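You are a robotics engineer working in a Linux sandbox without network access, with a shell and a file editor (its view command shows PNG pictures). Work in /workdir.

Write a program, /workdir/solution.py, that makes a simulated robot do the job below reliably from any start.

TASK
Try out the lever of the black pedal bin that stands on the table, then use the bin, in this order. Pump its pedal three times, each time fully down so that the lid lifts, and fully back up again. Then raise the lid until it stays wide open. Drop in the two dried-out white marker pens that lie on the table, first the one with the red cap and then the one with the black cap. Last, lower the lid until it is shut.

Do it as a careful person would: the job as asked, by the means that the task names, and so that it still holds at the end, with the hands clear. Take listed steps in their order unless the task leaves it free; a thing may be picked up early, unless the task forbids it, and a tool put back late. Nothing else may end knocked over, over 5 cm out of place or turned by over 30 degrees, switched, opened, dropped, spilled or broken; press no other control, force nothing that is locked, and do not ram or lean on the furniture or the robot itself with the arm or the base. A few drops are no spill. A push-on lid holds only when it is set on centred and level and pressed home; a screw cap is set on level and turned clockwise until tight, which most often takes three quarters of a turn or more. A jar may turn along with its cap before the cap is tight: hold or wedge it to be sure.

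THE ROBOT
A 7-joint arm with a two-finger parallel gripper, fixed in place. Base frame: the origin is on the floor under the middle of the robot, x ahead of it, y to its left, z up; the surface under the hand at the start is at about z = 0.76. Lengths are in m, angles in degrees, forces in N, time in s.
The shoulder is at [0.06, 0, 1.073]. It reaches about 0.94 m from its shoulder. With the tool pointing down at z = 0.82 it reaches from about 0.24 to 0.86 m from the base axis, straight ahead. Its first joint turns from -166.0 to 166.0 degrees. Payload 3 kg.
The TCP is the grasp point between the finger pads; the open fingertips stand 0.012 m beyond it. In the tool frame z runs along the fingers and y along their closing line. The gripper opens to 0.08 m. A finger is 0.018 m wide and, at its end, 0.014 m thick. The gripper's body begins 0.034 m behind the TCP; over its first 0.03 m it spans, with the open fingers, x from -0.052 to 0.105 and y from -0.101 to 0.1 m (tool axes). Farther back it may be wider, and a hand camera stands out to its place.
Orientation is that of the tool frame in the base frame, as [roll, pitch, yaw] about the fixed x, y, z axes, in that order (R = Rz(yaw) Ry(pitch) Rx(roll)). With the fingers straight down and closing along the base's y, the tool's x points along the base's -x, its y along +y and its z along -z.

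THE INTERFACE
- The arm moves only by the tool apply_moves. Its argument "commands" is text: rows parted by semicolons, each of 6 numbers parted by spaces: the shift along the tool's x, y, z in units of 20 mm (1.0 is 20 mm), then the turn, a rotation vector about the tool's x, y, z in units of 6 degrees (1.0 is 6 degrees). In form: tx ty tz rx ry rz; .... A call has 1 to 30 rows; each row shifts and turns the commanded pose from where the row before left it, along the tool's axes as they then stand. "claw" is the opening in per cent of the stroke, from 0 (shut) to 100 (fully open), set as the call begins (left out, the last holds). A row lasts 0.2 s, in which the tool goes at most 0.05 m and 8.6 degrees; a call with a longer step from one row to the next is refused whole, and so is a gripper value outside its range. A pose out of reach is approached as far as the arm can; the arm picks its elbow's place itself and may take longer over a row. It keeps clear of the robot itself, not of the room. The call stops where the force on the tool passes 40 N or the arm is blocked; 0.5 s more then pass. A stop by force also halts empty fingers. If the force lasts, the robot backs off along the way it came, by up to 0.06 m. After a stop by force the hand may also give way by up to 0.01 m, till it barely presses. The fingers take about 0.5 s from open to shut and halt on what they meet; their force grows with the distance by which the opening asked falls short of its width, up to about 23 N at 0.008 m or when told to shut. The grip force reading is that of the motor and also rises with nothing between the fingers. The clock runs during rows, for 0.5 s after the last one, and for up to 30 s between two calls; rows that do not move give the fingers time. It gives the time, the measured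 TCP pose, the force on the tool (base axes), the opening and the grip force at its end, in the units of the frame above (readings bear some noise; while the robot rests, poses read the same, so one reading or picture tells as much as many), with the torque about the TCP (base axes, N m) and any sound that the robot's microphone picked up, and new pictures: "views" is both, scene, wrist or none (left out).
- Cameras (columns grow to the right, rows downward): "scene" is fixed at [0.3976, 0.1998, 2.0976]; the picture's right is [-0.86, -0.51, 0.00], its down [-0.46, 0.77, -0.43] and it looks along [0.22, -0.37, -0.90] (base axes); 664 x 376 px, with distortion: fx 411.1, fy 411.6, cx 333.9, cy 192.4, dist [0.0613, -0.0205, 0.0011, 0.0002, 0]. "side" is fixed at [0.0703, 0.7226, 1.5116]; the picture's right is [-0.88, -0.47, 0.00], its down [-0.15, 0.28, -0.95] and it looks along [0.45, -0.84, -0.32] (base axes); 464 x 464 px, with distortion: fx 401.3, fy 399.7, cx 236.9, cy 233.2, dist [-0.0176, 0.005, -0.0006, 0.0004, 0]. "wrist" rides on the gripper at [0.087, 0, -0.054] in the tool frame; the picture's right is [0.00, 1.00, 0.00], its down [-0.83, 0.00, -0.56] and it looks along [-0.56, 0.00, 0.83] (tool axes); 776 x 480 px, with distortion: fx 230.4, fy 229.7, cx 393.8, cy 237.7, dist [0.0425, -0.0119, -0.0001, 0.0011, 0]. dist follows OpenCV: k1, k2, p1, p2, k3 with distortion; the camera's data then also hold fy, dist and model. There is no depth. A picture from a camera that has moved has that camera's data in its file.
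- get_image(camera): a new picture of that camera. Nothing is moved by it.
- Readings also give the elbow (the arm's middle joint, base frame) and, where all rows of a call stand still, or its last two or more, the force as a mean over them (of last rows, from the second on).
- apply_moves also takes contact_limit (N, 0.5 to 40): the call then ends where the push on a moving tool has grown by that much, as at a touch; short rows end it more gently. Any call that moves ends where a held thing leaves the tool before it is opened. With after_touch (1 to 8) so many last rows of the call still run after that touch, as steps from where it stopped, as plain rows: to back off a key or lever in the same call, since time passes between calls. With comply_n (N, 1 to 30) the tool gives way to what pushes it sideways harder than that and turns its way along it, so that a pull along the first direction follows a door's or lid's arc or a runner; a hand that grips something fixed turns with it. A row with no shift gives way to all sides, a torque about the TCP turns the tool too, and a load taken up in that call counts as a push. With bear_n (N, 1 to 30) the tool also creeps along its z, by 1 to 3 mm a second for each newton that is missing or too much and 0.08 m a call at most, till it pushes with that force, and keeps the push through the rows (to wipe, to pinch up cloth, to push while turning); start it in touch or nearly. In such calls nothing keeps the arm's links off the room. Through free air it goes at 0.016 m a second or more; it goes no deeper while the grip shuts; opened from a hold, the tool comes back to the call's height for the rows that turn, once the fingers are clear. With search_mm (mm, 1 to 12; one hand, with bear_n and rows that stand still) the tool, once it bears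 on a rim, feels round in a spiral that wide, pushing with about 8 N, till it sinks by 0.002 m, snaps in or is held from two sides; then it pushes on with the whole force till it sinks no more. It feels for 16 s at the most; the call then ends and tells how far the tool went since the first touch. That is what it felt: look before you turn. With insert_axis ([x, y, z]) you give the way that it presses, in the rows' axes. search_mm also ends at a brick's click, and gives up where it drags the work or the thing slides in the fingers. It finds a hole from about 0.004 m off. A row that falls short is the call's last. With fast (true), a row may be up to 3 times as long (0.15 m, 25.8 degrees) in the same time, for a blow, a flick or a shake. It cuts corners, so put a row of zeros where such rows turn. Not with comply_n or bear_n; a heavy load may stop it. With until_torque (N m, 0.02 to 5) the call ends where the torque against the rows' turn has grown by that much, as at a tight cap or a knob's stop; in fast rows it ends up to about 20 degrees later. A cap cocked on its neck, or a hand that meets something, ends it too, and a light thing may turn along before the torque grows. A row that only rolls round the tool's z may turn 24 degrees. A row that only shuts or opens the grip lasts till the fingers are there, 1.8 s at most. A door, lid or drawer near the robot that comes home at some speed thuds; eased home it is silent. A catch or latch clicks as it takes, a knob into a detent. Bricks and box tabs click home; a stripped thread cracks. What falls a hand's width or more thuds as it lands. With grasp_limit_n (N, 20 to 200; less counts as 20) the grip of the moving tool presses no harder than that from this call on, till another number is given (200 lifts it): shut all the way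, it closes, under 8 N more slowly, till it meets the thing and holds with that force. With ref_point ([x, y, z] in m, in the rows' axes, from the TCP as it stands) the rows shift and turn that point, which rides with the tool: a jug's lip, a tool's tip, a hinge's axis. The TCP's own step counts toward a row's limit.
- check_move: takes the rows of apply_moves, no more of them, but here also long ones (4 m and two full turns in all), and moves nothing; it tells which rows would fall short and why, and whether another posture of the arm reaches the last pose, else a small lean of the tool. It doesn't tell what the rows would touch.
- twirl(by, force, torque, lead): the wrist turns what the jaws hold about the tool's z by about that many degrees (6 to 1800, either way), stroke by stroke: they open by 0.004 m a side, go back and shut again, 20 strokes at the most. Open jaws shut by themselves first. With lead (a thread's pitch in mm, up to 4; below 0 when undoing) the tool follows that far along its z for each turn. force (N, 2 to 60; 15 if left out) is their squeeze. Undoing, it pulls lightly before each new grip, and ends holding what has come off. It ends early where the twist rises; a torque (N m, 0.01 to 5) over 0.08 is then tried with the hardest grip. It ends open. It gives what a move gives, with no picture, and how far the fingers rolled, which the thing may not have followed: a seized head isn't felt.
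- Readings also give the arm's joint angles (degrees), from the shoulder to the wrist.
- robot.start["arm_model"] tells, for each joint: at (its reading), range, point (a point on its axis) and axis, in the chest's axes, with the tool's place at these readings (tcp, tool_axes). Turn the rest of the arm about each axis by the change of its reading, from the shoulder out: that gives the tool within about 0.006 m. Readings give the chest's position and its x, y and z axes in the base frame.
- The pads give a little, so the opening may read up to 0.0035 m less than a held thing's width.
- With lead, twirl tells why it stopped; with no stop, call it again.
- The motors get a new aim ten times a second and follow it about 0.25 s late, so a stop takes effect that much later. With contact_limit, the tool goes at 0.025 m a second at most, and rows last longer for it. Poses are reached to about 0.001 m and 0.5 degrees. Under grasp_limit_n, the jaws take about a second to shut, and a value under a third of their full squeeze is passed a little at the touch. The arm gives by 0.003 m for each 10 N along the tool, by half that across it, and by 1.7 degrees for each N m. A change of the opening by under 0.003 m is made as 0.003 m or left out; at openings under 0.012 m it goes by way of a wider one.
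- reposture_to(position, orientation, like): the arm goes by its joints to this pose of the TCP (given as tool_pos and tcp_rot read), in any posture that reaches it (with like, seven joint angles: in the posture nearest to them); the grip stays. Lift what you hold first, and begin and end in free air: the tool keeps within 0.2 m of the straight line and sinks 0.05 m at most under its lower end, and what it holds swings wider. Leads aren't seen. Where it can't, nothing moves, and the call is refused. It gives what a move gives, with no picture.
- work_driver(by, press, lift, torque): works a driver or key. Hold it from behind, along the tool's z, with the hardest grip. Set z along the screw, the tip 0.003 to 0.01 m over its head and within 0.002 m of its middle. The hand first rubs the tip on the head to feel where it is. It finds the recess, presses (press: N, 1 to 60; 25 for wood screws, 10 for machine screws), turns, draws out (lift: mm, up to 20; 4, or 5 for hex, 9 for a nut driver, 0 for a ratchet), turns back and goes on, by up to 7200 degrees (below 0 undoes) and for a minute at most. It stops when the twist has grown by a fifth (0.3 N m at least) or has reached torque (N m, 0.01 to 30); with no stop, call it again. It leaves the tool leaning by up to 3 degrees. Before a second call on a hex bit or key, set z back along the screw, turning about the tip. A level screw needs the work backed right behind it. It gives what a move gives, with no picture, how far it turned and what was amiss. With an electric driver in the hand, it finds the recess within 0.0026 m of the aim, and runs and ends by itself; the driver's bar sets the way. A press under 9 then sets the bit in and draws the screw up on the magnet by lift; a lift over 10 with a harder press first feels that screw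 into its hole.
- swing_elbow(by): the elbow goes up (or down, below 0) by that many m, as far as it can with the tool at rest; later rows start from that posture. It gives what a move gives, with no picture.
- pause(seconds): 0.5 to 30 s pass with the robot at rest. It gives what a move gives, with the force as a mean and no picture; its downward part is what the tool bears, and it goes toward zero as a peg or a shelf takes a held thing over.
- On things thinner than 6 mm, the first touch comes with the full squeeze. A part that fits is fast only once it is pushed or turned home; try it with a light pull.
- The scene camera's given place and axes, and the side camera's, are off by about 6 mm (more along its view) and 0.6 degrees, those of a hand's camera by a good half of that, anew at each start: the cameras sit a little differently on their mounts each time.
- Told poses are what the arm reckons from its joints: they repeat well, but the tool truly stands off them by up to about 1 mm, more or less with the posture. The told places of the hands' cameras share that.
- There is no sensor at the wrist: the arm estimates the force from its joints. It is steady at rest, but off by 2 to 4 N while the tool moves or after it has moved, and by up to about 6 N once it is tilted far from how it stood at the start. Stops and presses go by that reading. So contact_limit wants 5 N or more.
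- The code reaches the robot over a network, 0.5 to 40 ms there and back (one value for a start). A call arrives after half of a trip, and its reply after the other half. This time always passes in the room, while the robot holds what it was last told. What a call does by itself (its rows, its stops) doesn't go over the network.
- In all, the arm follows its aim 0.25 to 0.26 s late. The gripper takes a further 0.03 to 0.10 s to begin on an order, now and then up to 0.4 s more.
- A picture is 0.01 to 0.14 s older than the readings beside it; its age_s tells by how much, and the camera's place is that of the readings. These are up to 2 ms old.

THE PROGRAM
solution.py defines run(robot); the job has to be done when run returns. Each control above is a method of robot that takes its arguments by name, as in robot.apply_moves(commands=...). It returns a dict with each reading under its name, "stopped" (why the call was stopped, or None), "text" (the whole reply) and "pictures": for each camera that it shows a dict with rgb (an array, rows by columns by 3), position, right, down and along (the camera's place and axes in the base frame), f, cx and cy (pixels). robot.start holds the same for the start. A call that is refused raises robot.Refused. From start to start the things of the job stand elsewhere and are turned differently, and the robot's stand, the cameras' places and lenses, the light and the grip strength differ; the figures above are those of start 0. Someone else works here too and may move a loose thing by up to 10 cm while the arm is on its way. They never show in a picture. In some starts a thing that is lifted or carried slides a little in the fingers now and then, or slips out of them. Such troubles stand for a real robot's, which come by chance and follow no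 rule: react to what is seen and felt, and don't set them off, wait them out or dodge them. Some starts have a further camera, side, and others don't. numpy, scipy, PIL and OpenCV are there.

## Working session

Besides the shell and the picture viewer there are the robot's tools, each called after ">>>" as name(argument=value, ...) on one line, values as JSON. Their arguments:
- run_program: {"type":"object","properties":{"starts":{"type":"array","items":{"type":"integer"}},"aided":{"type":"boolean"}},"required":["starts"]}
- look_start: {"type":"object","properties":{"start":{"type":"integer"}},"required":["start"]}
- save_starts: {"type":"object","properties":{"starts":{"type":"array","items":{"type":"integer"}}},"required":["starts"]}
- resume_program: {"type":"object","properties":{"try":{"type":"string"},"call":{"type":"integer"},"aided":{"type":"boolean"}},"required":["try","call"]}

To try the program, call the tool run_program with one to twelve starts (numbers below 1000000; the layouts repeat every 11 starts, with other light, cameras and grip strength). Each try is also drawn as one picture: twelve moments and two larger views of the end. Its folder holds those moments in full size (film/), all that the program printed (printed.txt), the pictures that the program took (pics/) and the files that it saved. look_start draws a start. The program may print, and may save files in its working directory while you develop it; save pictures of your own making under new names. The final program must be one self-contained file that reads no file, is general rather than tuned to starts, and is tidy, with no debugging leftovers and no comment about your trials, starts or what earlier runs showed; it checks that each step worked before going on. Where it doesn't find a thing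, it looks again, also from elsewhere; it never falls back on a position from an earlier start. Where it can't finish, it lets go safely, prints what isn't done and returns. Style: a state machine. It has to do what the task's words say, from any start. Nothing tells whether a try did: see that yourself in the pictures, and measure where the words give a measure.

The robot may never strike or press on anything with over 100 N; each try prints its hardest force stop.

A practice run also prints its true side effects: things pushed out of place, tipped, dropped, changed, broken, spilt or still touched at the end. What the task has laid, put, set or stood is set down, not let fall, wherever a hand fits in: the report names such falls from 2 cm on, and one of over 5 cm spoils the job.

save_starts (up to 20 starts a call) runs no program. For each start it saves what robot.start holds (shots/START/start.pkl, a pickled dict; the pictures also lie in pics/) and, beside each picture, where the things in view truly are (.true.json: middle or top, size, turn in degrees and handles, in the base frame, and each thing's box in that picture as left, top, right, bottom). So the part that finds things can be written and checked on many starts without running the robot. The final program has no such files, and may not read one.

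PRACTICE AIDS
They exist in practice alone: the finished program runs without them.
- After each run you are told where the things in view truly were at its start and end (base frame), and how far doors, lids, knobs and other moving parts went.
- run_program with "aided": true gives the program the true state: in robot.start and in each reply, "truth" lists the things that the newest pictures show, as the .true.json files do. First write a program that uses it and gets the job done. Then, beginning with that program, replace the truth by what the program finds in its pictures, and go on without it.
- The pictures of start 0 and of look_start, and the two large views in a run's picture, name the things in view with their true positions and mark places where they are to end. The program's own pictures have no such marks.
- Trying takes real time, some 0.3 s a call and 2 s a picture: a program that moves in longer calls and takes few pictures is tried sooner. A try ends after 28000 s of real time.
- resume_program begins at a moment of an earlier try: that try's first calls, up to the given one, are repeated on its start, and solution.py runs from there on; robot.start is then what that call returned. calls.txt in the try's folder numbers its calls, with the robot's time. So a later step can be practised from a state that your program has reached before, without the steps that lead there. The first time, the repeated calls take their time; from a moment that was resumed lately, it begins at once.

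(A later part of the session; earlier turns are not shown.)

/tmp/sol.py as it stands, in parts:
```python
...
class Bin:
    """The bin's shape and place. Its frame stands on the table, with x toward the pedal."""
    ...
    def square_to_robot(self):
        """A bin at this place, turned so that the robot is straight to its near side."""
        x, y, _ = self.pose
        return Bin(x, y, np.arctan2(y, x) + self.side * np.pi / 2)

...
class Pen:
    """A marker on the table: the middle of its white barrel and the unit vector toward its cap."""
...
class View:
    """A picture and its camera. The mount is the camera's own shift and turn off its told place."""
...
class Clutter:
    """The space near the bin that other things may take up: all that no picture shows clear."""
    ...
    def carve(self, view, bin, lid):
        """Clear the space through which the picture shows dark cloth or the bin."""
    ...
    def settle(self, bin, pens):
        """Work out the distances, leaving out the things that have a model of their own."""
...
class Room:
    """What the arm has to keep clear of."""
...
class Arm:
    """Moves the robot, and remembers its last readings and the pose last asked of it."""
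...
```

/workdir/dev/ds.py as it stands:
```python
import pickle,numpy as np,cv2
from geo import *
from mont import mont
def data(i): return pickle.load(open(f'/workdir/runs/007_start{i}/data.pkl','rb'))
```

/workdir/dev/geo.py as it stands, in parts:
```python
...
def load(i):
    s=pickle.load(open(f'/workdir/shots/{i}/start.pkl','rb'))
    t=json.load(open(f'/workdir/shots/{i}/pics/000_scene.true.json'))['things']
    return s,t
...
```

```bash
cd /workdir; cat src/s6_job.py
```

```text
# ----------------------------------------------------------------------------------------------
# Taking pictures
# ----------------------------------------------------------------------------------------------

class Eyes:
    """Takes pictures and marks the parts of them that the robot itself hides."""

    FINGER_HULL = np.vstack([box_points((-0.012, 0.012), (-0.002, 0.017), (-0.008, 0.014), 1),
                             box_points((-0.014, 0.014), (0.0, 0.031), (-0.036, -0.03), 1)])
    PALM_HULL = box_points((-0.021, 0.021), (-0.11, 0.11), (-0.075, -0.034), 0.01)
    BALL = unit(box_points((-1, 1), (-1, 1), (-1, 1), 1))

    def __init__(self, robot, arm):
        self.robot, self.arm = robot, arm
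        self.hand_mount, self.scene_mount = np.zeros(6), np.zeros(6)

    def glance(self):
        """The hand camera's view, once the arm is at rest."""
        arm = self.arm
        arm.glide([], rest=1, views="wrist")
        view = View(arm.reply["pictures"]["wrist"], self.hand_mount)
        finger = self.FINGER_HULL + [0, arm.opening / 2, 0]
        parts = finger, finger * [1, -1, 1], self.PALM_HULL, arm.load
        view.clear -= view.cover([placed(part, arm.p, arm.R) for part in parts])
        dbg(self, "", "view")
        return view

    def look(self, eye, target, **options):
        self.arm.aim_camera(eye, target, **options)
        return self.glance()

    def scene(self):
        """The fixed camera's view."""
        arm = self.arm
        view = View(self.robot.get_image(camera="scene")["pictures"]["scene"], self.scene_mount)
        centres, radii = arm.chain.links(arm.q[None])
        balls = [centre + 1.2 * radius * self.BALL for centre, radius in zip(centres[0], radii)]
        view.clear -= view.cover(balls + [placed(HAND, arm.p, arm.R)])
        return view


# ----------------------------------------------------------------------------------------------
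# The job
# ----------------------------------------------------------------------------------------------

class State(Enum):
    SURVEY = "find the bin and the pens"
    PUMP = "pump the pedal"
    RAISE = "raise the lid"
    SEARCH = "find a missing pen"
    FETCH = "pick up a pen"
    NUDGE = "push a pen off the bin's wall"
    DROP = "drop the pen into the bin"
    PUT_BACK = "set the held pen down again"
    LOWER = "lower the lid"
    CHECK = "withdraw and check the result"
    GIVE_UP = "let go and report"
    END = "end"


class Job:
    """The state machine. Each state's method does one step, checks it and gives the next state.

    Any trouble leads back to the survey, and from there to the first step that is not done.
    """

    PUMPS = 3
    PEN_ORDER = ("red", "black")
    TROUBLES_PER_STATE = 6
    MOST_NUDGES = 3
    BIN_SUPPORT = 0.24
    PEN_SCORE = 0.38
    TOUCH = 8

    # Camera places and their targets: in the base frame, and then from the bin's foot.
    OVERVIEWS = np.array([((0.35, y, 1.5), (0.7, y, TABLE_Z)) for y in (0.0, 0.25, -0.25)])
    TABLE_VIEWS = [((-0.05, 0.46, 0.5), (-0.05, 0.15, 0.05)),
                   ((-0.3, 0.27, 0.5), (-0.05, 0.12, 0.1))]
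    PEDAL_VIEWS = [((0.19, 0.13, 0.53), (0.15, 0.0, 0.2)), ((0.45, 0.3, 0.38), (0.1, 0.05, 0.18))]
    MOUTH_VIEW = ((0.02, 0.02, 0.55), (0.0, 0.0, 0.0))

    def __init__(self, robot):
        self.room = Room()
        self.arm = Arm(robot, self.room)
        self.eyes = Eyes(robot, self.arm)
        # The fits raise the last two where a picture shows nothing to fit.
        self.failures = (Trouble, robot.Refused, ValueError, cv2.error)
        self.known_bin = None
        self.last_pick = None
        self.pumps, self.nudges, self.white_inside = 0, 0, 0.0
        self.pens_left = list(self.PEN_ORDER)
        self.troubles = {state: 0 for state in State}
        self.steps = {
            State.SURVEY: self.survey, State.PUMP: self.pump, State.RAISE: self.raise_lid,
            State.SEARCH: self.search, State.FETCH: self.fetch, State.NUDGE: self.nudge,
            State.DROP: self.drop, State.PUT_BACK: self.put_back, State.LOWER: self.lower_lid,
            State.CHECK: self.check, State.GIVE_UP: self.give_up}

    def run(self):
        state = State.SURVEY
        while state is not State.END:
            try:
                dbg(self, state.name)
                state = self.steps[state]()
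            except self.failures as trouble:
                print(f"Trying to {state.value}: {trouble}.")
                dbg(self, "TROUBLE", trouble)
                self.troubles[state] += 1
                spent = self.troubles[state] >= self.TROUBLES_PER_STATE
                state = State.GIVE_UP if spent else State.SURVEY

    def next_step(self):
        """The first step that is still to be done."""
        lid_open = self.room.lid > 0
        if self.holds_pen():
            return State.DROP if lid_open else State.PUT_BACK
        if self.pumps < self.PUMPS:
            return State.LOWER if lid_open else State.PUMP
        if not self.pens_left:
            return State.LOWER if lid_open else State.CHECK
        if not lid_open:
            return State.RAISE
        return State.FETCH if self.pens_left[0] in self.room.pens else State.SEARCH

    # Finding things

    def survey(self):
        """Find the bin from far and then from near, and note what lies round it.

        After a failure it starts from the next overview; after all, from the next likely spot.
        """
        room, arm, eyes, known = self.room, self.arm, self.eyes, self.known_bin
        rank, overview = divmod(self.troubles[State.SURVEY], len(self.OVERVIEWS))
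        if not self.holds_pen():
            arm.load = NO_LOAD
        if any(self.troubles.values()):
            arm.aim_camera(*self.OVERVIEWS[overview])
        if not self.holds_pen():
            arm.grip(FULL_OPENING)
        views = [eyes.glance()]
        far = views + [eyes.scene()]
        room.bin, room.lid = locate_bin(bin_spots(far)[rank], far, known)
        room.clutter, room.pens = None, {}
        facing = room.bin.square_to_robot()
        views += [eyes.look(*facing.near_side(view)) for view in self.TABLE_VIEWS]
        room.bin, room.lid = locate_bin(room.bin.pose[:2], views, known)
        views += [eyes.look(*room.bin.near_side(view)) for view in self.PEDAL_VIEWS]
        bin, room.lid = locate_bin(room.bin.pose[:2], views, known)
        bin = fit_bin(bin, room.lid, views, (10, 6, 4, 3, 2), None if known else eyes.hand_mount)
        supports = [bin_support(bin, room.lid, [view]) for view in views]
        dbg(self, "bin", bin.pose, room.lid, supports)
        weak_views = sum(support < 0.15 for support in supports[1:])
        if weak_views > (1 if known else 0) or np.mean(supports) < self.BIN_SUPPORT:
            eyes.hand_mount *= bool(known)
            raise Trouble("the pictures don't agree on where the bin is")
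        room.bin = self.known_bin = bin
        fit_bin(bin, room.lid, [eyes.scene()], (8, 5, 3, 2), eyes.scene_mount, play=1e-4)
        room.clutter = Clutter(facing)
        self.note_table(views, facing.near_side([0, 0.15, 0]), 0.55)
        self.troubles[State.SURVEY] = 0
        return self.next_step()

    def note_table(self, views, middle, span):
        """Note the clutter and the wanted pens that these views show; give the pens' colours."""
        room, found = self.room, {}
        for score, pen in find_pens(views, room.bin, room.lid, middle, span):
            dbg(self, "pen" * int(score > 0.2), pen.colour, score, pen.middle, pen.axis, np.linalg.norm(pen.middle - room.bin.origin))
            if score > self.PEN_SCORE and pen.colour in self.pens_left:
                found.setdefault(pen.colour, pen)
        room.pens.update(found)
        for view in views:
            room.clutter.carve(view, room.bin, room.lid)
        room.clutter.settle(room.bin, room.pens.values())
        return list(found)

    def search(self):
        """Look for the next pen in the bin, where it may have fallen, and then all round it."""
        colour, facing = self.pens_left[0], self.room.bin.square_to_robot()
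        if self.last_pick and self.sees_new_pen_inside():
            self.pens_left.pop(0)
            return self.next_step()
        for bearing in np.radians([90, 150, 200, 30, -20]):
            spot = facing.near_side(self.arm.random.uniform(0.25, 0.35) * heading(bearing))
            try:
                self.arm.aim_camera(spot + 0.45 * UP, spot)
            except Trouble:
                continue
            if colour in self.note_table([self.eyes.glance()], spot, 0.35):
                return State.FETCH
        raise Trouble(f"the {colour} pen is nowhere to be seen")

    def sees_new_pen_inside(self):
        """Whether there is more white in the bin than at the last look into it."""
        bin, before = self.room.bin, self.white_inside
        view = self.eyes.look(*bin.near_side(self.MOUTH_VIEW), widest_roll=175)
        self.white_inside = white_in_bin(view, bin)
        dbg(self, "inside", self.white_inside)
        return self.white_inside > before + 0.25

    def confirm_bin(self):
        """Check from close by that the bin stands where it did, and refine its place."""
        room, view = self.room, self.eyes.glance()
        bin = fit_bin(room.bin, room.lid, [view], (8, 6, 4, 3, 2), play=0.002)
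        support = bin_support(bin, room.lid, [view])
        dbg(self, "confirm", (bin.pose - room.bin.pose) * 1000, support)
        if support < self.BIN_SUPPORT or np.linalg.norm(bin.origin - room.bin.origin) > 0.008:
            raise Trouble("the bin is not where it was")
        room.bin = bin

    # The pedal

    def pump(self):
        arm = self.arm
        plan = PedalPlan(self.room)
        choice, posture = arm.choose(plan)
        dbg(self, "pedal", choice, plan.gaps(choice[None]), np.degrees(posture))
        arm.travel(posture)
        arm.glide([plan.way(choice)[1]])
        self.confirm_bin()
        entry, look, over, hover, down = plan.way(choice)
        try:
            if not arm.glide([over, hover], step=0.005, contact_limit=self.TOUCH):
                raise Trouble("the hand met something over the pedal")
            while self.pumps < self.PUMPS:
                self.stroke(hover, down)
        finally:
            arm.withdraw([over, look, entry])
        return self.next_step()

    def stroke(self, hover, down):
        """Press the pedal till its stop holds the finger back, and let it rise again gently."""
        arm, bin = self.arm, self.room.bin
        top, R = hover[0] - PedalPlan.HOVER * UP, hover[1]
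        arm.glide([(down[0] - 0.006 * UP, R)], step=0.004, rest=1)
        clicked = arm.heard("click")
        for _ in range(4):
            dbg(self, "press", (top - arm.p) * 1000, arm.held_up(), arm.reply["force"], clicked)
            if arm.stopped or arm.held_up() > 0.006:
                break
            arm.shift(-0.002 * UP, rest=1)
            clicked |= arm.heard("click")
        bottomed = (top - arm.p)[2] > Bin.PEDAL_TRAVEL - 0.006 and arm.held_up() > 0.006
        lid_up = lid_angle(bin, self.eyes.scene()) or 0.0
        arm.glide([(top - 0.01 * UP, R)], step=0.003)
        arm.glide([(top - 0.001 * UP, R)], step=0.00031)
        arm.glide([hover], step=0.003, rest=2)
        lid_down = lid_angle(bin, self.eyes.scene()) or 0.0
        dbg(self, "stroke", bottomed, lid_up, lid_down)
        if not (bottomed and (clicked or lid_up > np.radians(30))):
            raise Trouble("the pedal did not go down and lift the lid")
        self.pumps += 1
        if lid_down > np.radians(30):
            raise Trouble("the lid did not come down again")

    # The lid

    def raise_lid(self):
        self.swing_lid(Bin.WIDE_OPEN, np.radians([96, 94]))
        return self.next_step()

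    def lower_lid(self):
        self.swing_lid(0.0, np.radians([*np.arange(4, -1.1, -0.5), 0]))
        return self.next_step()

    def swing_lid(self, end, last_angles):
        """Guide the lid by its tab to the first of the last angles, then slowly through them."""
        arm, room = self.arm, self.room
        plan = LidPlan(room, end)
        (bearing,), posture = arm.choose(plan)
        dbg(self, "lid", np.degrees(bearing), np.degrees(posture))
        arm.travel(posture)
        arm.grip(0.04)
        self.confirm_bin()
        arc = np.linspace(room.lid, last_angles[0], 26)[1:]
        try:
            arm.glide([plan.pose(bearing, room.lid, 0.035)])
            if not arm.glide([plan.pose(bearing, room.lid)], step=0.005, contact_limit=self.TOUCH):
                raise Trouble("the fingers met something before the tab")
            arm.grip(0.013)
            arm.glide([plan.pose(bearing, angle) for angle in [*arc, *last_angles[1:]]], rest=1)
            dbg(self, "swung", arm.stopped, arm.reply["force"], arm.heard("thud"))
        finally:
            arm.grip(0.04)
            arm.shift(-plan.BACK * arm.R[:, 2])
        angle = lid_angle(room.bin, self.eyes.glance())
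        dbg(self, "lid now", angle)
        if angle is None or abs(angle - end) > np.radians(4):
            room.lid = Bin.WIDE_OPEN  # the safer guess for the way to the next survey
            raise Trouble("the lid did not end where it should")
        room.lid = end

    # The pens

    def fetch(self):
        arm, room, colour = self.arm, self.room, self.pens_left[0]
        spot = room.pens[colour].middle
        arm.grip(FULL_OPENING)
        view = self.eyes.look(spot + 0.3 * UP + 0.1 * room.bin.outward(spot), spot)
        if colour not in self.note_table([view], spot, 0.22):
            raise Trouble(f"the {colour} pen is not where it was")
        plan = PickPlan(room, room.pens[colour])
        choice, posture = arm.choose(plan)
        dbg(self, "pick", choice, plan.gaps(choice[None]), np.degrees(posture))
        at_wall = room.bin.gap(plan.pen.middle, 0.0) < 0.04
        if at_wall and plan.gaps(choice[None])[0] < 0.002 and self.nudges < self.MOST_NUDGES:
            return State.NUDGE
        arm.travel(posture)
        entry, over, (p, R) = plan.way(choice)
        try:
            arm.glide([over], opening=plan.opening(choice))
            self.descend(p + 0.035 * UP, R)
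            if not lies_there(plan.pen, self.eyes.glance(), room.bin):
                raise Trouble(f"the {colour} pen is no longer under the hand")
            self.descend(p, R)
            arm.grip(0.0)
            dbg(self, "grip", arm.opening, arm.reply["finger_force"], arm.reply["force"])
            if not 0.012 < arm.opening < 0.024:
                arm.grip(plan.opening(choice))
                raise Trouble(f"the fingers did not shut on the {colour} pen")
            arm.load = (plan.held(choice).hull() - p) @ R
            self.last_pick = plan, choice, posture
            del room.pens[colour]
        finally:
            arm.withdraw([over, entry], step=0.02)
        if not self.holds_pen():
            raise Trouble(f"the {colour} pen slipped out of the fingers")
        return State.DROP

    def nudge(self):
        """Shift the next pen so that it can be taken; the fetch then looks at how it lies."""
        arm = self.arm
        self.nudges += 1
        plan = NudgePlan(self.room, self.room.pens[self.pens_left[0]])
        choice, posture = arm.choose(plan)
        dbg(self, "nudge", choice, plan.gaps(choice[None]), np.degrees(posture))
        arm.travel(posture)
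        entry, over, behind, pushed = plan.way(choice)
        try:
            arm.glide([over])
            self.descend(*behind)
            arm.glide([pushed], step=0.004, contact_limit=self.TOUCH)
            arm.glide([behind], step=0.01)
        finally:
            arm.withdraw([over, entry], step=0.02)
        return State.FETCH

    def descend(self, p, R):
        if not self.arm.glide([(p, R)], step=0.005, contact_limit=self.TOUCH):
            raise Trouble("the hand was stopped on its way down")

    def holds_pen(self):
        return len(self.arm.load) > 0 and self.arm.opening > 0.004

    def drop(self):
        arm = self.arm
        plan = DropPlan(self.room, arm.load)
        choice, posture = arm.choose(plan)
        dbg(self, "drop", choice, plan.gaps(choice[None]), np.degrees(posture))
        arm.travel(posture)
        self.confirm_bin()
        entry, over, inside = plan.way(choice)
        try:
            if arm.glide([over]):
                self.descend(*inside)
            if arm.stopped or not self.holds_pen():
                raise Trouble("the pen did not get to the bin's mouth in the hand")
            arm.release(0.05)
            landed = arm.heard("thud")
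            dbg(self, "landed", landed)
        finally:
            arm.withdraw([over, entry])
        arm.grip(FULL_OPENING)
        if not (self.sees_new_pen_inside() or landed):
            raise Trouble("the pen was neither seen in the bin nor heard to land")
        self.pens_left.pop(0)
        return self.next_step()

    def put_back(self):
        """Lay the held pen where it was taken."""
        arm = self.arm
        plan, choice, posture = self.last_pick
        entry, over, at_pen = plan.way(choice)
        arm.travel(posture)
        arm.glide([over])
        arm.glide([at_pen], step=0.005, contact_limit=self.TOUCH)
        if arm.p[2] < at_pen[0][2] + 0.02:
            arm.release(plan.opening(choice))
        arm.withdraw([over, entry], step=0.02)
        if self.holds_pen():
            raise Trouble("something is in the pen's old place")
        return State.SURVEY

    # Ending

    def check(self):
        self.arm.grip(FULL_OPENING)
        bin = self.room.bin
        angle = lid_angle(bin, self.eyes.look(*bin.near_side(self.TABLE_VIEWS[0])))
        dbg(self, "end", angle)
        if angle is None or angle > np.radians(8):
            raise Trouble("the lid is not seen shut")
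        print("The job is done.")
        return State.END

    def give_up(self):
        try:
            if self.holds_pen():
                self.put_back()
            self.arm.aim_camera(*self.OVERVIEWS[0])
        except self.failures as trouble:
            print(f"Trying to {State.GIVE_UP.value}: {trouble}.")
        undone = [f"pump {k + 1} of the pedal" for k in range(self.pumps, self.PUMPS)]
        undone += [f"dropping the {colour} pen in" for colour in self.pens_left]
        undone.append("shutting the lid" if self.room.lid > 0 or undone else "the last check")
        print(f"Not done: {', '.join(undone)}.")
        return State.END


def run(robot):
    Job(robot).run()
```

```bash
cd /workdir; cat src/s3_vision.py; cat dev/t8.py dev/t28.py dev/t29.py dev/t30.py dev/t31.py dev/harness_views.py dev/dbg.py
```

```text
# ----------------------------------------------------------------------------------------------
# Seeing: pictures, and the bin in them
# ----------------------------------------------------------------------------------------------

MOUNT_PLAY = [0.003, 0.003, 0.005, 0.005, 0.005, 0.005]


class View:
    """A picture and its camera. The mount is the camera's own shift and turn off its told place."""

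    def __init__(self, picture, mount):
        self.rgb = np.ascontiguousarray(picture["rgb"]).astype(np.float32)
        self.grey = cv2.GaussianBlur(self.rgb.mean(2), (0, 0), 0.7)
        self.slopes = slopes_of(self.grey)
        self.clear = np.ones(self.grey.shape, np.float32)
        self.told_place = np.array(picture["position"])
        self.told_axes = np.array([picture[name] for name in ("right", "down", "along")]).T
        self.focal = np.array([picture["f"], picture.get("fy", picture["f"])])
        self.centre = np.array([picture["cx"], picture["cy"]])
        self.dist = np.array(picture.get("dist", np.zeros(5)))
        self.mount = mount

    @property
    def place(self):
        return self.told_place + self.told_axes @ self.mount[:3]

    def ahead(self, points):
        """Points in the camera's axes."""
        return (points - self.place) @ self.told_axes @ turn(self.mount[3:])

    def project(self, points):
        """The pixels of points; those behind the camera fall far outside the picture."""
        ahead = self.ahead(points)
        x, y = np.moveaxis(ahead[..., :2] / np.maximum(ahead[..., 2:], 1e-3), -1, 0)
        k1, k2, p1, p2, k3 = self.dist
        r2 = np.minimum(x * x + y * y, 4.0)
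        gain = 1 + r2 * (k1 + r2 * (k2 + r2 * k3))
        bent = np.stack([x * gain + 2 * p1 * x * y + p2 * (r2 + 2 * x * x),
                         y * gain + 2 * p2 * x * y + p1 * (r2 + 2 * y * y)], -1)
        return np.where(ahead[..., 2:] > 1e-3, bent * self.focal + self.centre, -1e4)

    @staticmethod
    def sample(image, pixels):
        """An image's values at the pixels; zero outside it."""
        flat = pixels.reshape(-1, 2).astype(np.float32)
        grid = np.pad(flat, ((0, -len(flat) % 512 or 512), (0, 0))).reshape(-1, 512, 2)
        values = cv2.remap(image, grid, None, cv2.INTER_LINEAR).reshape(-1, *image.shape[2:])
        return values[:len(flat)].reshape(pixels.shape[:-1] + image.shape[2:])

    def sees(self, pixels):
        return self.sample(self.clear, pixels) > 0.99

    def cover(self, things, margin=0):
        """An image that is 1 where convex things, each given by its points, are in view."""
        image = np.zeros(self.grey.shape, np.float32)
        for points in things:
            pixels = self.project(points[self.ahead(points)[:, 2] > 0.005])
            if len(pixels) > 2:
                cv2.fillConvexPoly(image, cv2.convexHull(np.int32(pixels.round())), 1)
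        return cv2.dilate(image, np.ones((2 * margin + 1,) * 2))

    def across(self, points, tangents):
        """The pixels of points on an edge, and the unit vectors along and across it there."""
        pixels = self.project(points)
        along = unit(self.project(points + 1e-3 * tangents) - pixels + 1e-9)
        return pixels, along, along[..., ::-1] * [1, -1]

    def outline(self, parts, spacing=6):
        """Points where convex parts stand against the background, their tangents and parts."""
        hulls = {}
        for name, points in parts.items():
            ahead = self.ahead(points)
            keep = ahead[:, 2] > 0.01
            if keep.sum() > 2:
                flat = (ahead[keep, :2] / ahead[keep, 2:] * self.focal).astype(np.float32)
                order = cv2.convexHull(flat, returnPoints=False)[:, 0]
                order = np.r_[order, order[0]]
                hulls[name] = points[keep][order], flat[order], ahead[keep, 2][order]
        found = [(np.zeros((0, 3)), np.zeros((0, 3)), np.zeros(0, str))]
        for name, (corners, flat, depth) in hulls.items():
            way = np.r_[0, np.cumsum(np.linalg.norm(np.diff(flat, axis=0), axis=1))]
            at = np.arange(0, way[-1], spacing)
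            k = np.searchsorted(way, at, "right") - 1
            share = ((at - way[k]) / (way[k + 1] - way[k]))[:, None]
            spots = flat[k] + share * (flat[k + 1] - flat[k])
            share = share / (share + (1 - share) * (depth[k + 1] / depth[k])[:, None])
            points = corners[k] + share * (corners[k + 1] - corners[k])
            keep = self.sees(self.project(points))
            for other, (_, ring, _) in hulls.items():
                if other != name:
                    side, to = np.diff(ring, axis=0), spots[:, None] - ring[:-1]
                    keep &= (side[:, 0] * to[..., 1] - side[:, 1] * to[..., 0]).min(1) < 0
            found.append((points[keep], unit(corners[k + 1] - corners[k])[keep],
                          np.full(keep.sum(), name)))
        return tuple(np.concatenate(column) for column in zip(*found))

    def snap(self, points, tangents, reach):
        """The picture's edges within reach of an outline: pixels, normals and strengths (0..1)."""
        pixels, along, across = self.across(points, tangents)
        offsets = np.arange(-reach - 1, reach + 1.1, 0.5)
        strip = (pixels[:, None, None] + offsets[:, None, None] * across[:, None, None]
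                 + np.arange(-3, 4)[:, None] * along[:, None, None])
        profile = self.sample(self.grey, strip).mean(2)
        slope = np.abs(profile[:, 2:] - profile[:, :-2])
        before, slope, after, offsets = slope[:, :-2], slope[:, 1:-1], slope[:, 2:], offsets[2:-2]
        peaks = slope >= np.maximum(before, after)
        strength = peaks * slope / (slope + 1 + 0.05 * profile[:, 2:-2])
        best = np.arange(len(pixels)), (strength * np.exp(-(offsets / reach) ** 2)).argmax(1)
        bend = np.minimum(before[best] - 2 * slope[best] + after[best], -1e-6)
        offset = offsets[best[1]] + np.clip(0.25 * (before[best] - after[best]) / bend, -0.25, 0.25)
        strength = strength[best] * self.sees(strip[:, [0, -1], 3]).all(1)
        return pixels + offset[:, None] * across, across, strength

    def support(self, parts, only=None):
        """For each point of the parts' outline, how plainly the picture has an edge there."""
        points, tangents, names = self.outline(parts, spacing=4)
        keep = np.isin(names, only or list(parts))
        pixels, along, across = self.across(points[keep], tangents[keep])
        slopes = self.sample(self.slopes, pixels)
        return np.sum(slopes * across, -1) ** 2 - np.sum(slopes * along, -1) ** 2


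def slopes_of(grey):
    """The gradient of a grey image, scaled so that any plain edge has about unit length."""
    grey = cv2.GaussianBlur(grey, (0, 0), 1.0)
    slopes = np.stack(np.gradient(grey)[::-1], -1)
    floor = 0.5 + 0.02 * grey[..., None]
    return slopes / np.sqrt(np.sum(slopes ** 2, -1, keepdims=True) + floor ** 2)


def level_grid(low, high, step, z):
    """A level grid of points whose rows run along y and whose columns run along x."""
    x, y = np.meshgrid(np.arange(low[0], high[0], step), np.arange(low[1], high[1], step))
    return np.stack([x, y, np.full_like(x, z)], -1)


def bin_spots(views):
    """The likeliest places of the bin: where the pictures show a dark disc as wide as its top."""
    step, span = 0.004, 36
    grid = level_grid((0.1, -1.0), (1.2, 1.0), step, TABLE_Z + Bin.TAB_Z)
    x, y = np.meshgrid(*[np.arange(-span, span + 1) * step] * 2)
    ring = np.exp(-((np.hypot(x, y) - Bin.RADIUS) / step) ** 2)
    ring = ring / ring.sum() * np.exp(2j * np.arctan2(y, x))
    disc = np.hypot(x, y) < Bin.RADIUS - 0.01
    total = 0.0
    for view in views:
        pixels = view.project(grid)
        grey, seen = view.sample(view.grey, pixels), view.sees(pixels)
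        slopes = slopes_of(grey) * ndimage.binary_erosion(seen, iterations=3)[..., None]
        edges = (slopes[..., 0] + 1j * slopes[..., 1]) ** 2
        round_edge = (cv2.filter2D(edges.real, -1, ring.real)
                      + cv2.filter2D(edges.imag, -1, ring.imag))
        bright = cv2.filter2D(1.0 * (seen & (grey > 110)), -1, disc / disc.sum())
        total += ndimage.maximum_filter(round_edge, 7) + 0.2 * round_edge - bright
    peaks = total == ndimage.maximum_filter(total, 15)
    return grid[peaks][np.argsort(-total[peaks]), :2]


def bin_yaw(spot, lid, views):
    """The turn of a bin at this spot that best explains the edges of its pedal, tab and lid."""
    yaws = np.radians(np.arange(0, 360, 3))
    only = ["pedal", "tab", "lid"] if lid > 0.1 else ["pedal", "tab"]
    sums = [sum(view.support(Bin(*spot, yaw).parts(lid), only).sum() for view in views)
            for yaw in yaws]
    return yaws[np.argmax(ndimage.gaussian_filter1d(sums, 1, mode="wrap"))]


def fit_bin(bin, lid, views, reaches, mount=None, only=None, play=0.05):
    """The bin moved till its outline lies on the pictures' edges, sought within so many pixels.

    Play is how far off the bin is likely to be. A mount that is given is that of all the views,
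    and is fitted too.
    """
    spread = np.array([play, play, 6 * play] + ([] if mount is None else MOUNT_PLAY))
    first = bin.pose
    for reach in reaches:
        slopes, misses, weights = [], [], []
        for view in views:
            points, tangents, names = view.outline(bin.parts(lid), spacing=4)
            keep = np.isin(names, only or names)
            points = points[keep]
            edges, across, strength = view.snap(points, tangents[keep], reach)
            pixels, ray = view.project(points), points - view.place
            effect = np.stack([np.sum((view.project(points + 1e-5 * axis) - pixels) * across, 1)
                               for axis in np.eye(3)], 1) / 1e-5
            slopes.append(np.c_[effect[:, :2], np.cross(points - bin.origin, effect)[:, 2],
                                -effect @ view.told_axes, np.cross(effect, ray) @ view.told_axes])
            misses.append(np.sum((edges - pixels) * across, 1))
            weights.append(strength ** 2)
        slopes, misses = np.vstack(slopes)[:, :len(spread)], np.concatenate(misses)
        off = np.r_[bin.pose - first, [] if mount is None else mount]
        step = np.zeros(len(spread))
        for _ in range(8):
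            weight = np.concatenate(weights) / (1 + (3 * (misses - slopes @ step) / reach) ** 2)
            step = np.linalg.solve((slopes.T * weight) @ slopes + np.diag(spread ** -2),
                                   slopes.T @ (weight * misses) - off / spread ** 2)
        bin = Bin(*bin.pose + step[:3])
        if mount is not None:
            mount += step[3:]
    return bin


def bin_support(bin, lid, views):
    """How plainly the pictures show the bin's outline: near 0 where there is none, 1 at most."""
    supports = [view.support(bin.parts(lid)) for view in views]
    return np.concatenate(supports + [np.zeros(30)]).mean()


def locate_bin(spot, views, known):
    """The bin near this spot and its lid's angle. One that was known before may stand open."""
    guesses = []
    for lid in (0.0, Bin.WIDE_OPEN) if known else (0.0,):
        bin = Bin(*spot, bin_yaw(spot, lid, views))
        middle = fit_bin(bin, lid, views, (10, 8, 5, 3), only=["body", "band"]).pose[:2]
        guesses.append((Bin(*middle, bin_yaw(middle, lid, views)), lid))
        if known:
            guesses.append((known, lid))
    fits = [(fit_bin(bin, lid, views, (5, 3), play=0.005), lid) for bin, lid in guesses]
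    return max(fits, key=lambda fit: bin_support(*fit, views))


def lid_angle(bin, view):
    """The lid's angle in a picture, or None where the picture doesn't tell."""
    angles, scores = np.radians(np.arange(0, 97)), []
    for angle in angles:
        parts = bin.parts(angle)
        support = view.support({name: parts[name] for name in Bin.LID_PARTS})
        scores.append(support.sum() / (len(support) + 15))
    return angles[np.argmax(scores)] if max(scores) > 0.25 else None


from lib import *
import time
M=pickle.load(open('mounts.pkl','rb'))
class Rob: pass
def setup(i):
    d=data(i); B=tbin(d['truth']); T=tpens(d['truth'])
    V=[wview(p,M[i]) for p in [d['start']['wrist']]+d['views'][:4]]
    room=Room(); room.bin=B; room.pens={c:Pen(c,m-0.0205*a,a) for c,(m,a) in zip(('red','black'),T)}
    C=Clutter(B); [C.carve(v,B,0) for v in V]; C.settle(B,room.pens.values()); room.clutter=C
    r=Rob(); r.start=load(i)[0]; return room,Arm(r,room)
np.set_printoptions(precision=3,suppress=True,linewidth=200)
if __name__=='__main__':
  for i in range(11):
    room,arm=setup(i)
    def go(plan,name):
        t0=time.time(); c,q=arm.choose(plan); p,R=plan.poses(c[None]); _,e=arm.follow(p,R,q[None])
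        print(i,name,c,'gap %.3f'%(plan.gaps(c[None])[0] if hasattr(plan,'gaps') else 0),'ease %.3f'%e[0],np.degrees(q).round(),round(time.time()-t0,1)); return c
    go(PedalPlan(room),'pedal'); go(LidPlan(room,Bin.WIDE_OPEN),'up   '); room.lid=Bin.WIDE_OPEN
    for col in ('red','black'):
        pl=PickPlan(room,room.pens[col]); c=go(pl,col.ljust(5)); p,R=pl.way(c)[-1]; del room.pens[col]
        go(DropPlan(room,(pl.held(c).hull()-p)@R),'drop ')
    go(LidPlan(room,0),'down ')
from t8 import *
class TrueClutter:
    def __init__(s,B,c): s.B,s.c=B,c
    def gap(s,P):
        L=s.B.local(P)
        return np.minimum.reduce([cylinder_gap(L,s.c,0.075,-1,0.119),box_gap(L,(0.21,-0.25,-1),(0.37,-0.03,0.02)),box_gap(L,(0.11,0.26,-1),(0.23,0.4,0.055))])
RIM={1:(0.2935,0.07),2:(0.2955,0.0675),4:(0.2825,0.0695),9:(0.2965,0.0715)}
def report(room,arm,pl,c,q,true,tag):
    p,R=pl.poses(c[None]); pts=placed(hand_points(0.08),p[0],R[0]); rest=placed(pl.rest_of_hand(c[None])[0,0],p[0],R[0])
    print(tag,c,'plan %.4f'%pl.gaps(c[None])[0],'bin',room.bin.gap(rest,0).min(1)*1000,'tub %.1f'%(true.gap(pts).min()*1000),np.degrees(q).round(),'ease %.3f'%arm.follow(p,R,q[None])[1][0],flush=True)
if __name__=='__main__':
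  for i in map(int,sys.argv[1:]):
    room,arm=setup(i); B=room.bin; seen=room.clutter; true=TrueClutter(B,RIM[i])
    for name,clut in (('seen',seen),('true',true)):
        room.clutter=clut
        for ly in ((-0.7,0.7),(0.6,1.35),(-1.3,-0.5)):
            pl=PedalPlan(room); pl.LIMITS=list(pl.LIMITS); pl.LIMITS[1]=ly; pl.LIMITS[0]=(-0.2,0.9)
            try: c,q=arm.choose(pl); report(room,arm,pl,c,q,true,'%d %s'%(i,name))
            except Trouble: print(i,name,ly,'-')
from t28 import *
def body_gap(B,P):
    L=B.local(P); return np.minimum(cylinder_gap(L,(0,0),0.125,-1,0.39),box_gap(L,(0.11,-0.038,0.35),(0.147,0.038,0.356)))
def pedal_gap(B,P): return box_gap(B.local(P),(0.12,-0.045,0.015),(0.175,0.045,0.043))
class P2(PedalPlan):
    SAMPLES=12000; ROUNDS=40
    def parts(s,choices):
        p,R=s.poses(choices); B=s.bin
        hand=placed(s.rest_of_hand(choices),p[:,[1,4]],R[:,:2]); finger=placed(s.finger(choices,FINGER),p[:,2],R[:,2])
        touch=placed(s.rest_of_hand(choices)[:,0],p[:,3]-0.01*UP,R[:,0])
        return np.stack([np.minimum(body_gap(B,hand).min((1,2)),body_gap(B,finger).min(1)),s.room.clutter.gap(hand).min((1,2)),(hand[...,2]-TABLE_Z).min((1,2)),pedal_gap(B,touch).min(1)+0.005],1)
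    def gaps(s,c): return s.parts(c).min(1)
if __name__=='__main__':
  for i in map(int,sys.argv[1:]):
    room,arm=setup(i); B=room.bin; seen=room.clutter; true=TrueClutter(B,RIM[i]); room.clutter=true
    for ly,yy in (((0,0.45),(-0.04,0)),((0.45,0.8),(-0.04,0)),((0.8,1.4),(-0.04,0.04)),((-0.3,0.8),(0,0.04))):
        pl=P2(room); pl.LIMITS=list(pl.LIMITS); pl.LIMITS[1]=ly; pl.LIMITS[0]=(-0.2,1.1); pl.LIMITS[5]=yy
        try:
            c,q=arm.choose(pl); p,R=pl.poses(c[None]); print(i,c,pl.parts(c[None])[0]*1000,np.degrees(q).round(),'ease %.3f'%arm.follow(p,R,q[None])[1][0],flush=True)
        except Trouble: print(i,ly,'-')
from t29 import *
CH={4:[0.22,0.251,0.221,-0.395,0.167,-0.017],2:[0.233,0.269,0.221,-0.847,0.167,-0.024],1:[0.245,0.229,0.229,-1,0.167,-0.021],9:[0.287,0.173,0.199,-1,0.167,-0.01]}
for i,c in CH.items():
    room,arm=setup(i); B=room.bin; c=np.array(c); pl=P2(room); p,R=pl.poses(c[None])
    P=placed(hand_points(0.08),p[0,4],R[0,0]); g=room.clutter.gap(P); t=TrueClutter(B,RIM[i]).gap(P)
    print(i,'seen parts',pl.parts(c[None])[0]*1000,'old gaps',PedalPlan(room).gaps(c[None]))
    for k in np.argsort(g)[:6]: print('   ',hand_points(0.08)[k],B.local(P[k]),'seen %.3f true %.3f'%(g[k],t[k]))
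    q,e=arm.postures(p,R,60); print('   q',np.degrees(q[0]).round(),e)
from t8 import *
def evidence(V,B,lo=(0.1,-0.3),hi=(0.5,0.42),st=0.0025):
    out=[]
    levels=np.arange(0,0.16,0.005)
    for z in levels:
        g=B.near_side(level_grid(lo,hi,st,z)); S=[]
        for v in V:
            px=v.project(g); seen=ndimage.binary_erosion(v.sees(px)&~behind_bin(v,B,0,g),iterations=3)
            S.append(slopes_of(v.sample(v.grey,px))*seen[...,None])
        pairs=np.sort([ndimage.gaussian_filter(np.sum(S[0]*s,-1),1.5) for s in S[1:]],0)
        out.append(pairs[-2])
    return levels,np.array(out)
if __name__=='__main__':
  tiles=[]
  for i in (1,2,4,9):
    d=data(i); room,arm=setup(i); B=room.bin; C=room.clutter
    V=[wview(p,M[i]) for p in d['views'][:4]]; V=[V[2],V[0],V[1],V[3]]
    t0=time.time(); levels,E=evidence(V,B); print(time.time()-t0)
    g=B.near_side(level_grid((0.1,-0.3),(0.5,0.42),0.0025,0))
    hull=np.array([C.gap(g+z*UP)<0.006 for z in levels])
    row=[]
    for th in (0.35,0.5):
        ok=(E>th)&hull; H=np.where(ok.any(0),levels[len(levels)-1-ok[::-1].argmax(0)],-1)
        im=cv2.applyColorMap(np.uint8(np.clip(H/0.16,0,1)*255),cv2.COLORMAP_JET); im[H<0]=0; im[(H<0)&hull[0]]=60
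        row.append(cv2.resize(im,None,fx=2,fy=2,interpolation=0))
    tiles.append(np.vstack(row))
  cv2.imwrite('/workdir/view/a.png',np.hstack(tiles))


def run(robot):
    import pickle
    job = Job(robot)
    kept = []
    glance = job.eyes.glance

    def keep():
        view = glance()
        kept.append(dict(pic=job.arm.reply["pictures"]["wrist"], clear=view.clear > 0.5))
        return view
    job.eyes.glance = keep
    job.survey()
    bin = job.room.bin
    for eye, target in [((0.27, 0.02, 0.44), (0.25, 0.0, 0.0)), ((0.37, 0.06, 0.4), (0.25, 0.0, 0.0)),
                        ((0.27, 0.15, 0.36), (0.25, 0.0, 0.0)), ((0.37, 0.17, 0.36), (0.25, 0.0, 0.0))]:
        view = job.eyes.look(bin.near_side(eye), bin.near_side(target))
        print(bin.local(view.place).round(3), end=" ")
    start = {k: v for k, v in robot.start.items() if k != "pictures"}
    pickle.dump(dict(views=kept, mount=job.eyes.hand_mount, pose=bin.pose, pens=[(p.colour, p.barrel, p.axis) for p in job.room.pens.values()], start=start), open("data.pkl", "wb"))


def dbg(job, *a):
    def f(v):
        if isinstance(v, (np.ndarray, list, tuple)):
            return "[" + " ".join(f(x) for x in v) + "]"
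        if isinstance(v, (float, np.floating)):
            return "%.3g" % v if abs(v) >= 1 else "%.4f" % v
        return str(v)
    if a[:2] == ("", "view"):
        import pickle
        arm = job.arm
        with open("views.pkl", "ab") as out:
            pickle.dump(dict(time=arm.reply["time"], lid=arm.room.lid, opening=arm.opening, load=arm.load, p=arm.p, R=arm.R,
                             mount=job.hand_mount.copy(), state=_pics[-1]), out)
    if len(a) == 1:
        _pics.append(a[0])
    if a[0]:
        with open("dbg.txt", "a") as out:
            out.write("%.0f " % job.arm.reply["time"] + " ".join(f(v) for v in a) + "\n")


_take, _init, _view, _pics = Arm.take, Job.__init__, View.__init__, []


def take(self, reply, aim=None):
    _take(self, reply, aim)
    with open("moves.txt", "a") as out:
        out.write("%.1f p %s miss %s f %s tq %s w %.4f q %s %s %s\n" % (
            reply["time"], self.p.round(4), None if aim is None else ((self.p - aim[0]) * 1000).round(1),
            np.array(reply["force"]), reply["wrist_torque"], self.opening, np.degrees(self.q).round().astype(int), self.stopped or "",
            reply.get("text", "").partition("heard")[2][:60].replace("\n", " ")))
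    if self.stopped:
        with open("dbg.txt", "a") as out:
            out.write("%.0f STOP %s p %s f %s\n" % (reply["time"], self.stopped, self.p, np.array(reply["force"])))


Arm.take = take
```

```bash
cd /workdir/dev; cat lib.py; cat > t32.py <<'EOF'
from lib import *
d=pickle.load(open('/workdir/runs/023_start48/data.pkl','rb'))
ims=[np.ascontiguousarray(v['pic']['rgb']) for v in d['views']]
print(len(ims))
sel=[ims[k] for k in (3,4,5,6,7,8)]
rows=[np.hstack(sel[k:k+2]) for k in (0,2,4)]
cv2.imwrite('/workdir/view/a.png',np.vstack(rows)[...,::-1])
EOF
python3 t32.py
```

```text
import sys,glob,os
ORDER=[f for f in ['/workdir/src/%s.py'%n for n in ('s1_geometry','s2_things','s3_vision','s3b_table','s4_arm','s5_plans','s6_job')] if os.path.exists(f)]
_src=''.join(open(f).read() for f in ORDER)
exec(compile(_src,'/tmp/all.py','exec'))
open('/tmp/all.py','w').write(_src)
from ds import *
def tbin(t):
    b=[o for o in t if o['name']=='pedal bin'][0]
    return Bin(b['centre'][0],b['centre'][1],np.radians(b['yaw']-90))
FINGER_=np.vstack([box_points((-0.012,0.012),(-0.002,0.017),(-0.008,0.014),1),box_points((-0.014,0.014),(0.0,0.031),(-0.036,-0.03),1)])
def wview(pic,mount,opening=0.08):
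    v=View(pic,mount)
    R=v.told_axes@np.array([[0,1,0],[-0.83,0,-0.56],[-0.56,0,0.83]])/1.0012; p=v.told_place-R@CAMERA_PLACE
    v.clear-=v.cover([placed((FINGER_+[0,opening/2,0])*[1,s,1],p,R) for s in (1,-1)]+[placed(box_points((-0.021,0.021),(-0.11,0.11),(-0.075,-0.034),0.01),p,R)])
    return v
def draw(v,parts=None,g=2.0,s=1):
    im=boost(v.rgb[...,::-1],g).copy(); im[v.clear<0.5]//=2
    if s!=1: im=cv2.resize(im,None,fx=s,fy=s,interpolation=cv2.INTER_CUBIC)
    if parts:
        P,T,N=v.outline(parts)
        for x,y in (v.project(P)+0.5)*s-0.5: cv2.circle(im,(int(round(x)),int(round(y))),1 if s>1 else 0,(0,255,0),-1)
    return im

def tpens(t): return [(np.array(o['centre']),heading(np.radians(o['yaw']))) for o in t if o['name']=='marker pen']
9
```

View /workdir/view/a.png

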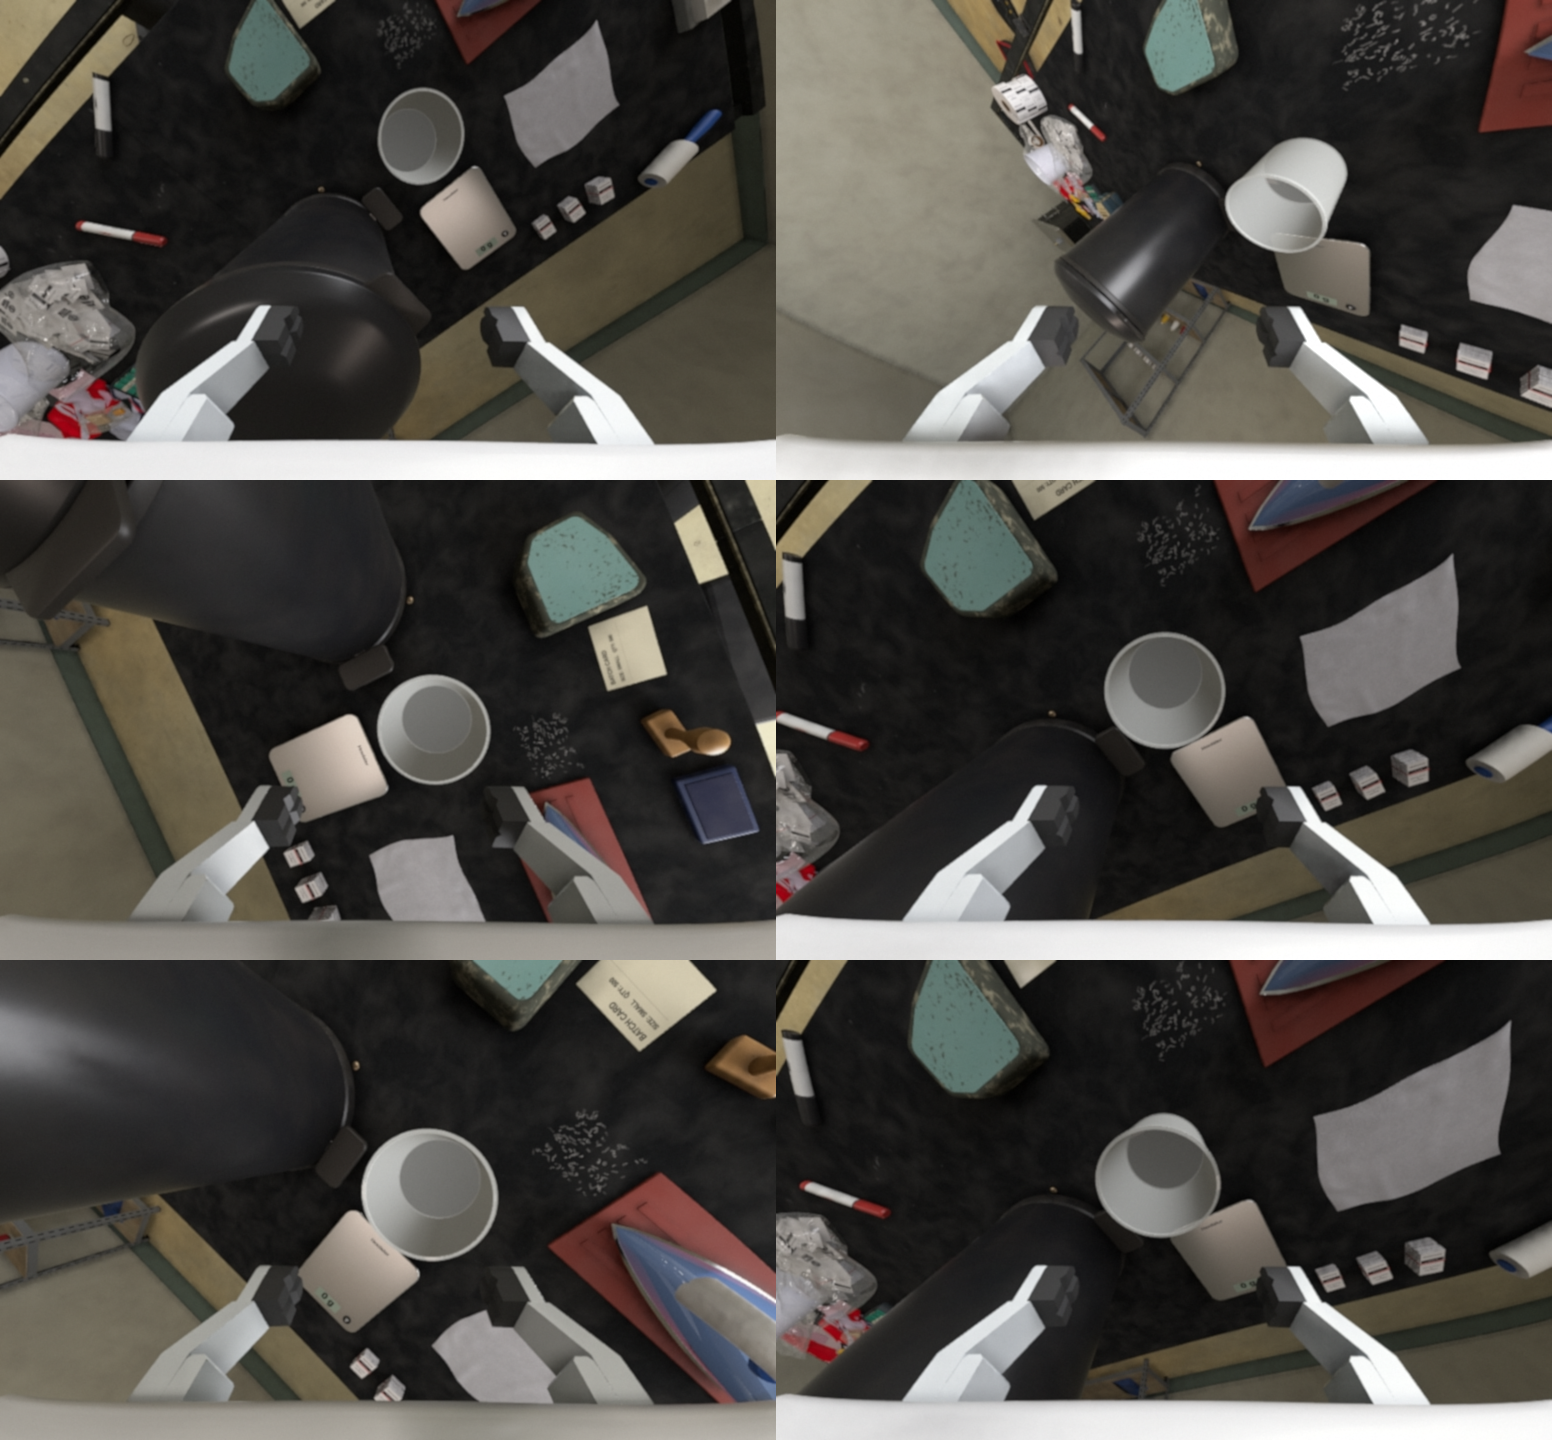

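```bash
cd /workdir/dev; cat > t33.py <<'EOF'
from lib import *
import time
np.set_printoptions(precision=3,suppress=True,linewidth=200)
class Rob: pass
ST=[48,37,26,15,45,34,46,35,42,31,47,44]
def get(s,use=range(5)):
    d=pickle.load(open('/workdir/runs/023_start%d/data.pkl'%s,'rb'))
    V=[]
    for k in use:
        v=View(d['views'][k]['pic'],d['mount']); v.clear=d['views'][k]['clear'].astype(np.float32); V.append(v)
    room=Room(); B=room.bin=Bin(*d['pose']); room.pens={c:Pen(c,b,a) for c,b,a in d['pens']}
    C=room.clutter=Clutter(B.square_to_robot()); [C.carve(v,B,0) for v in V]; C.settle(B,room.pens.values())
    r=Rob(); r.start=d['start']; return room,Arm(r,room),V
def hmap(C):
    return (C.field<0).sum(2)*C.STEP
def colour(H):
    im=cv2.applyColorMap(np.uint8(np.clip(H/0.16,0,1)*255),cv2.COLORMAP_JET); im[H<=0]=0; return im
if __name__=='__main__':
    rows=[]
    for use in (range(5),range(9)):
        row=[]
        for s in (48,45,46,42):
            room,arm,V=get(s,use); H=hmap(room.clutter)
            row.append(cv2.resize(colour(H).transpose(1,0,2),None,fx=1.6,fy=1.6,interpolation=0))
        rows.append(np.hstack(row))
    cv2.imwrite('/workdir/view/a.png',np.vstack(rows))
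EOF
python3 t33.py
```

```text
(no output)
```

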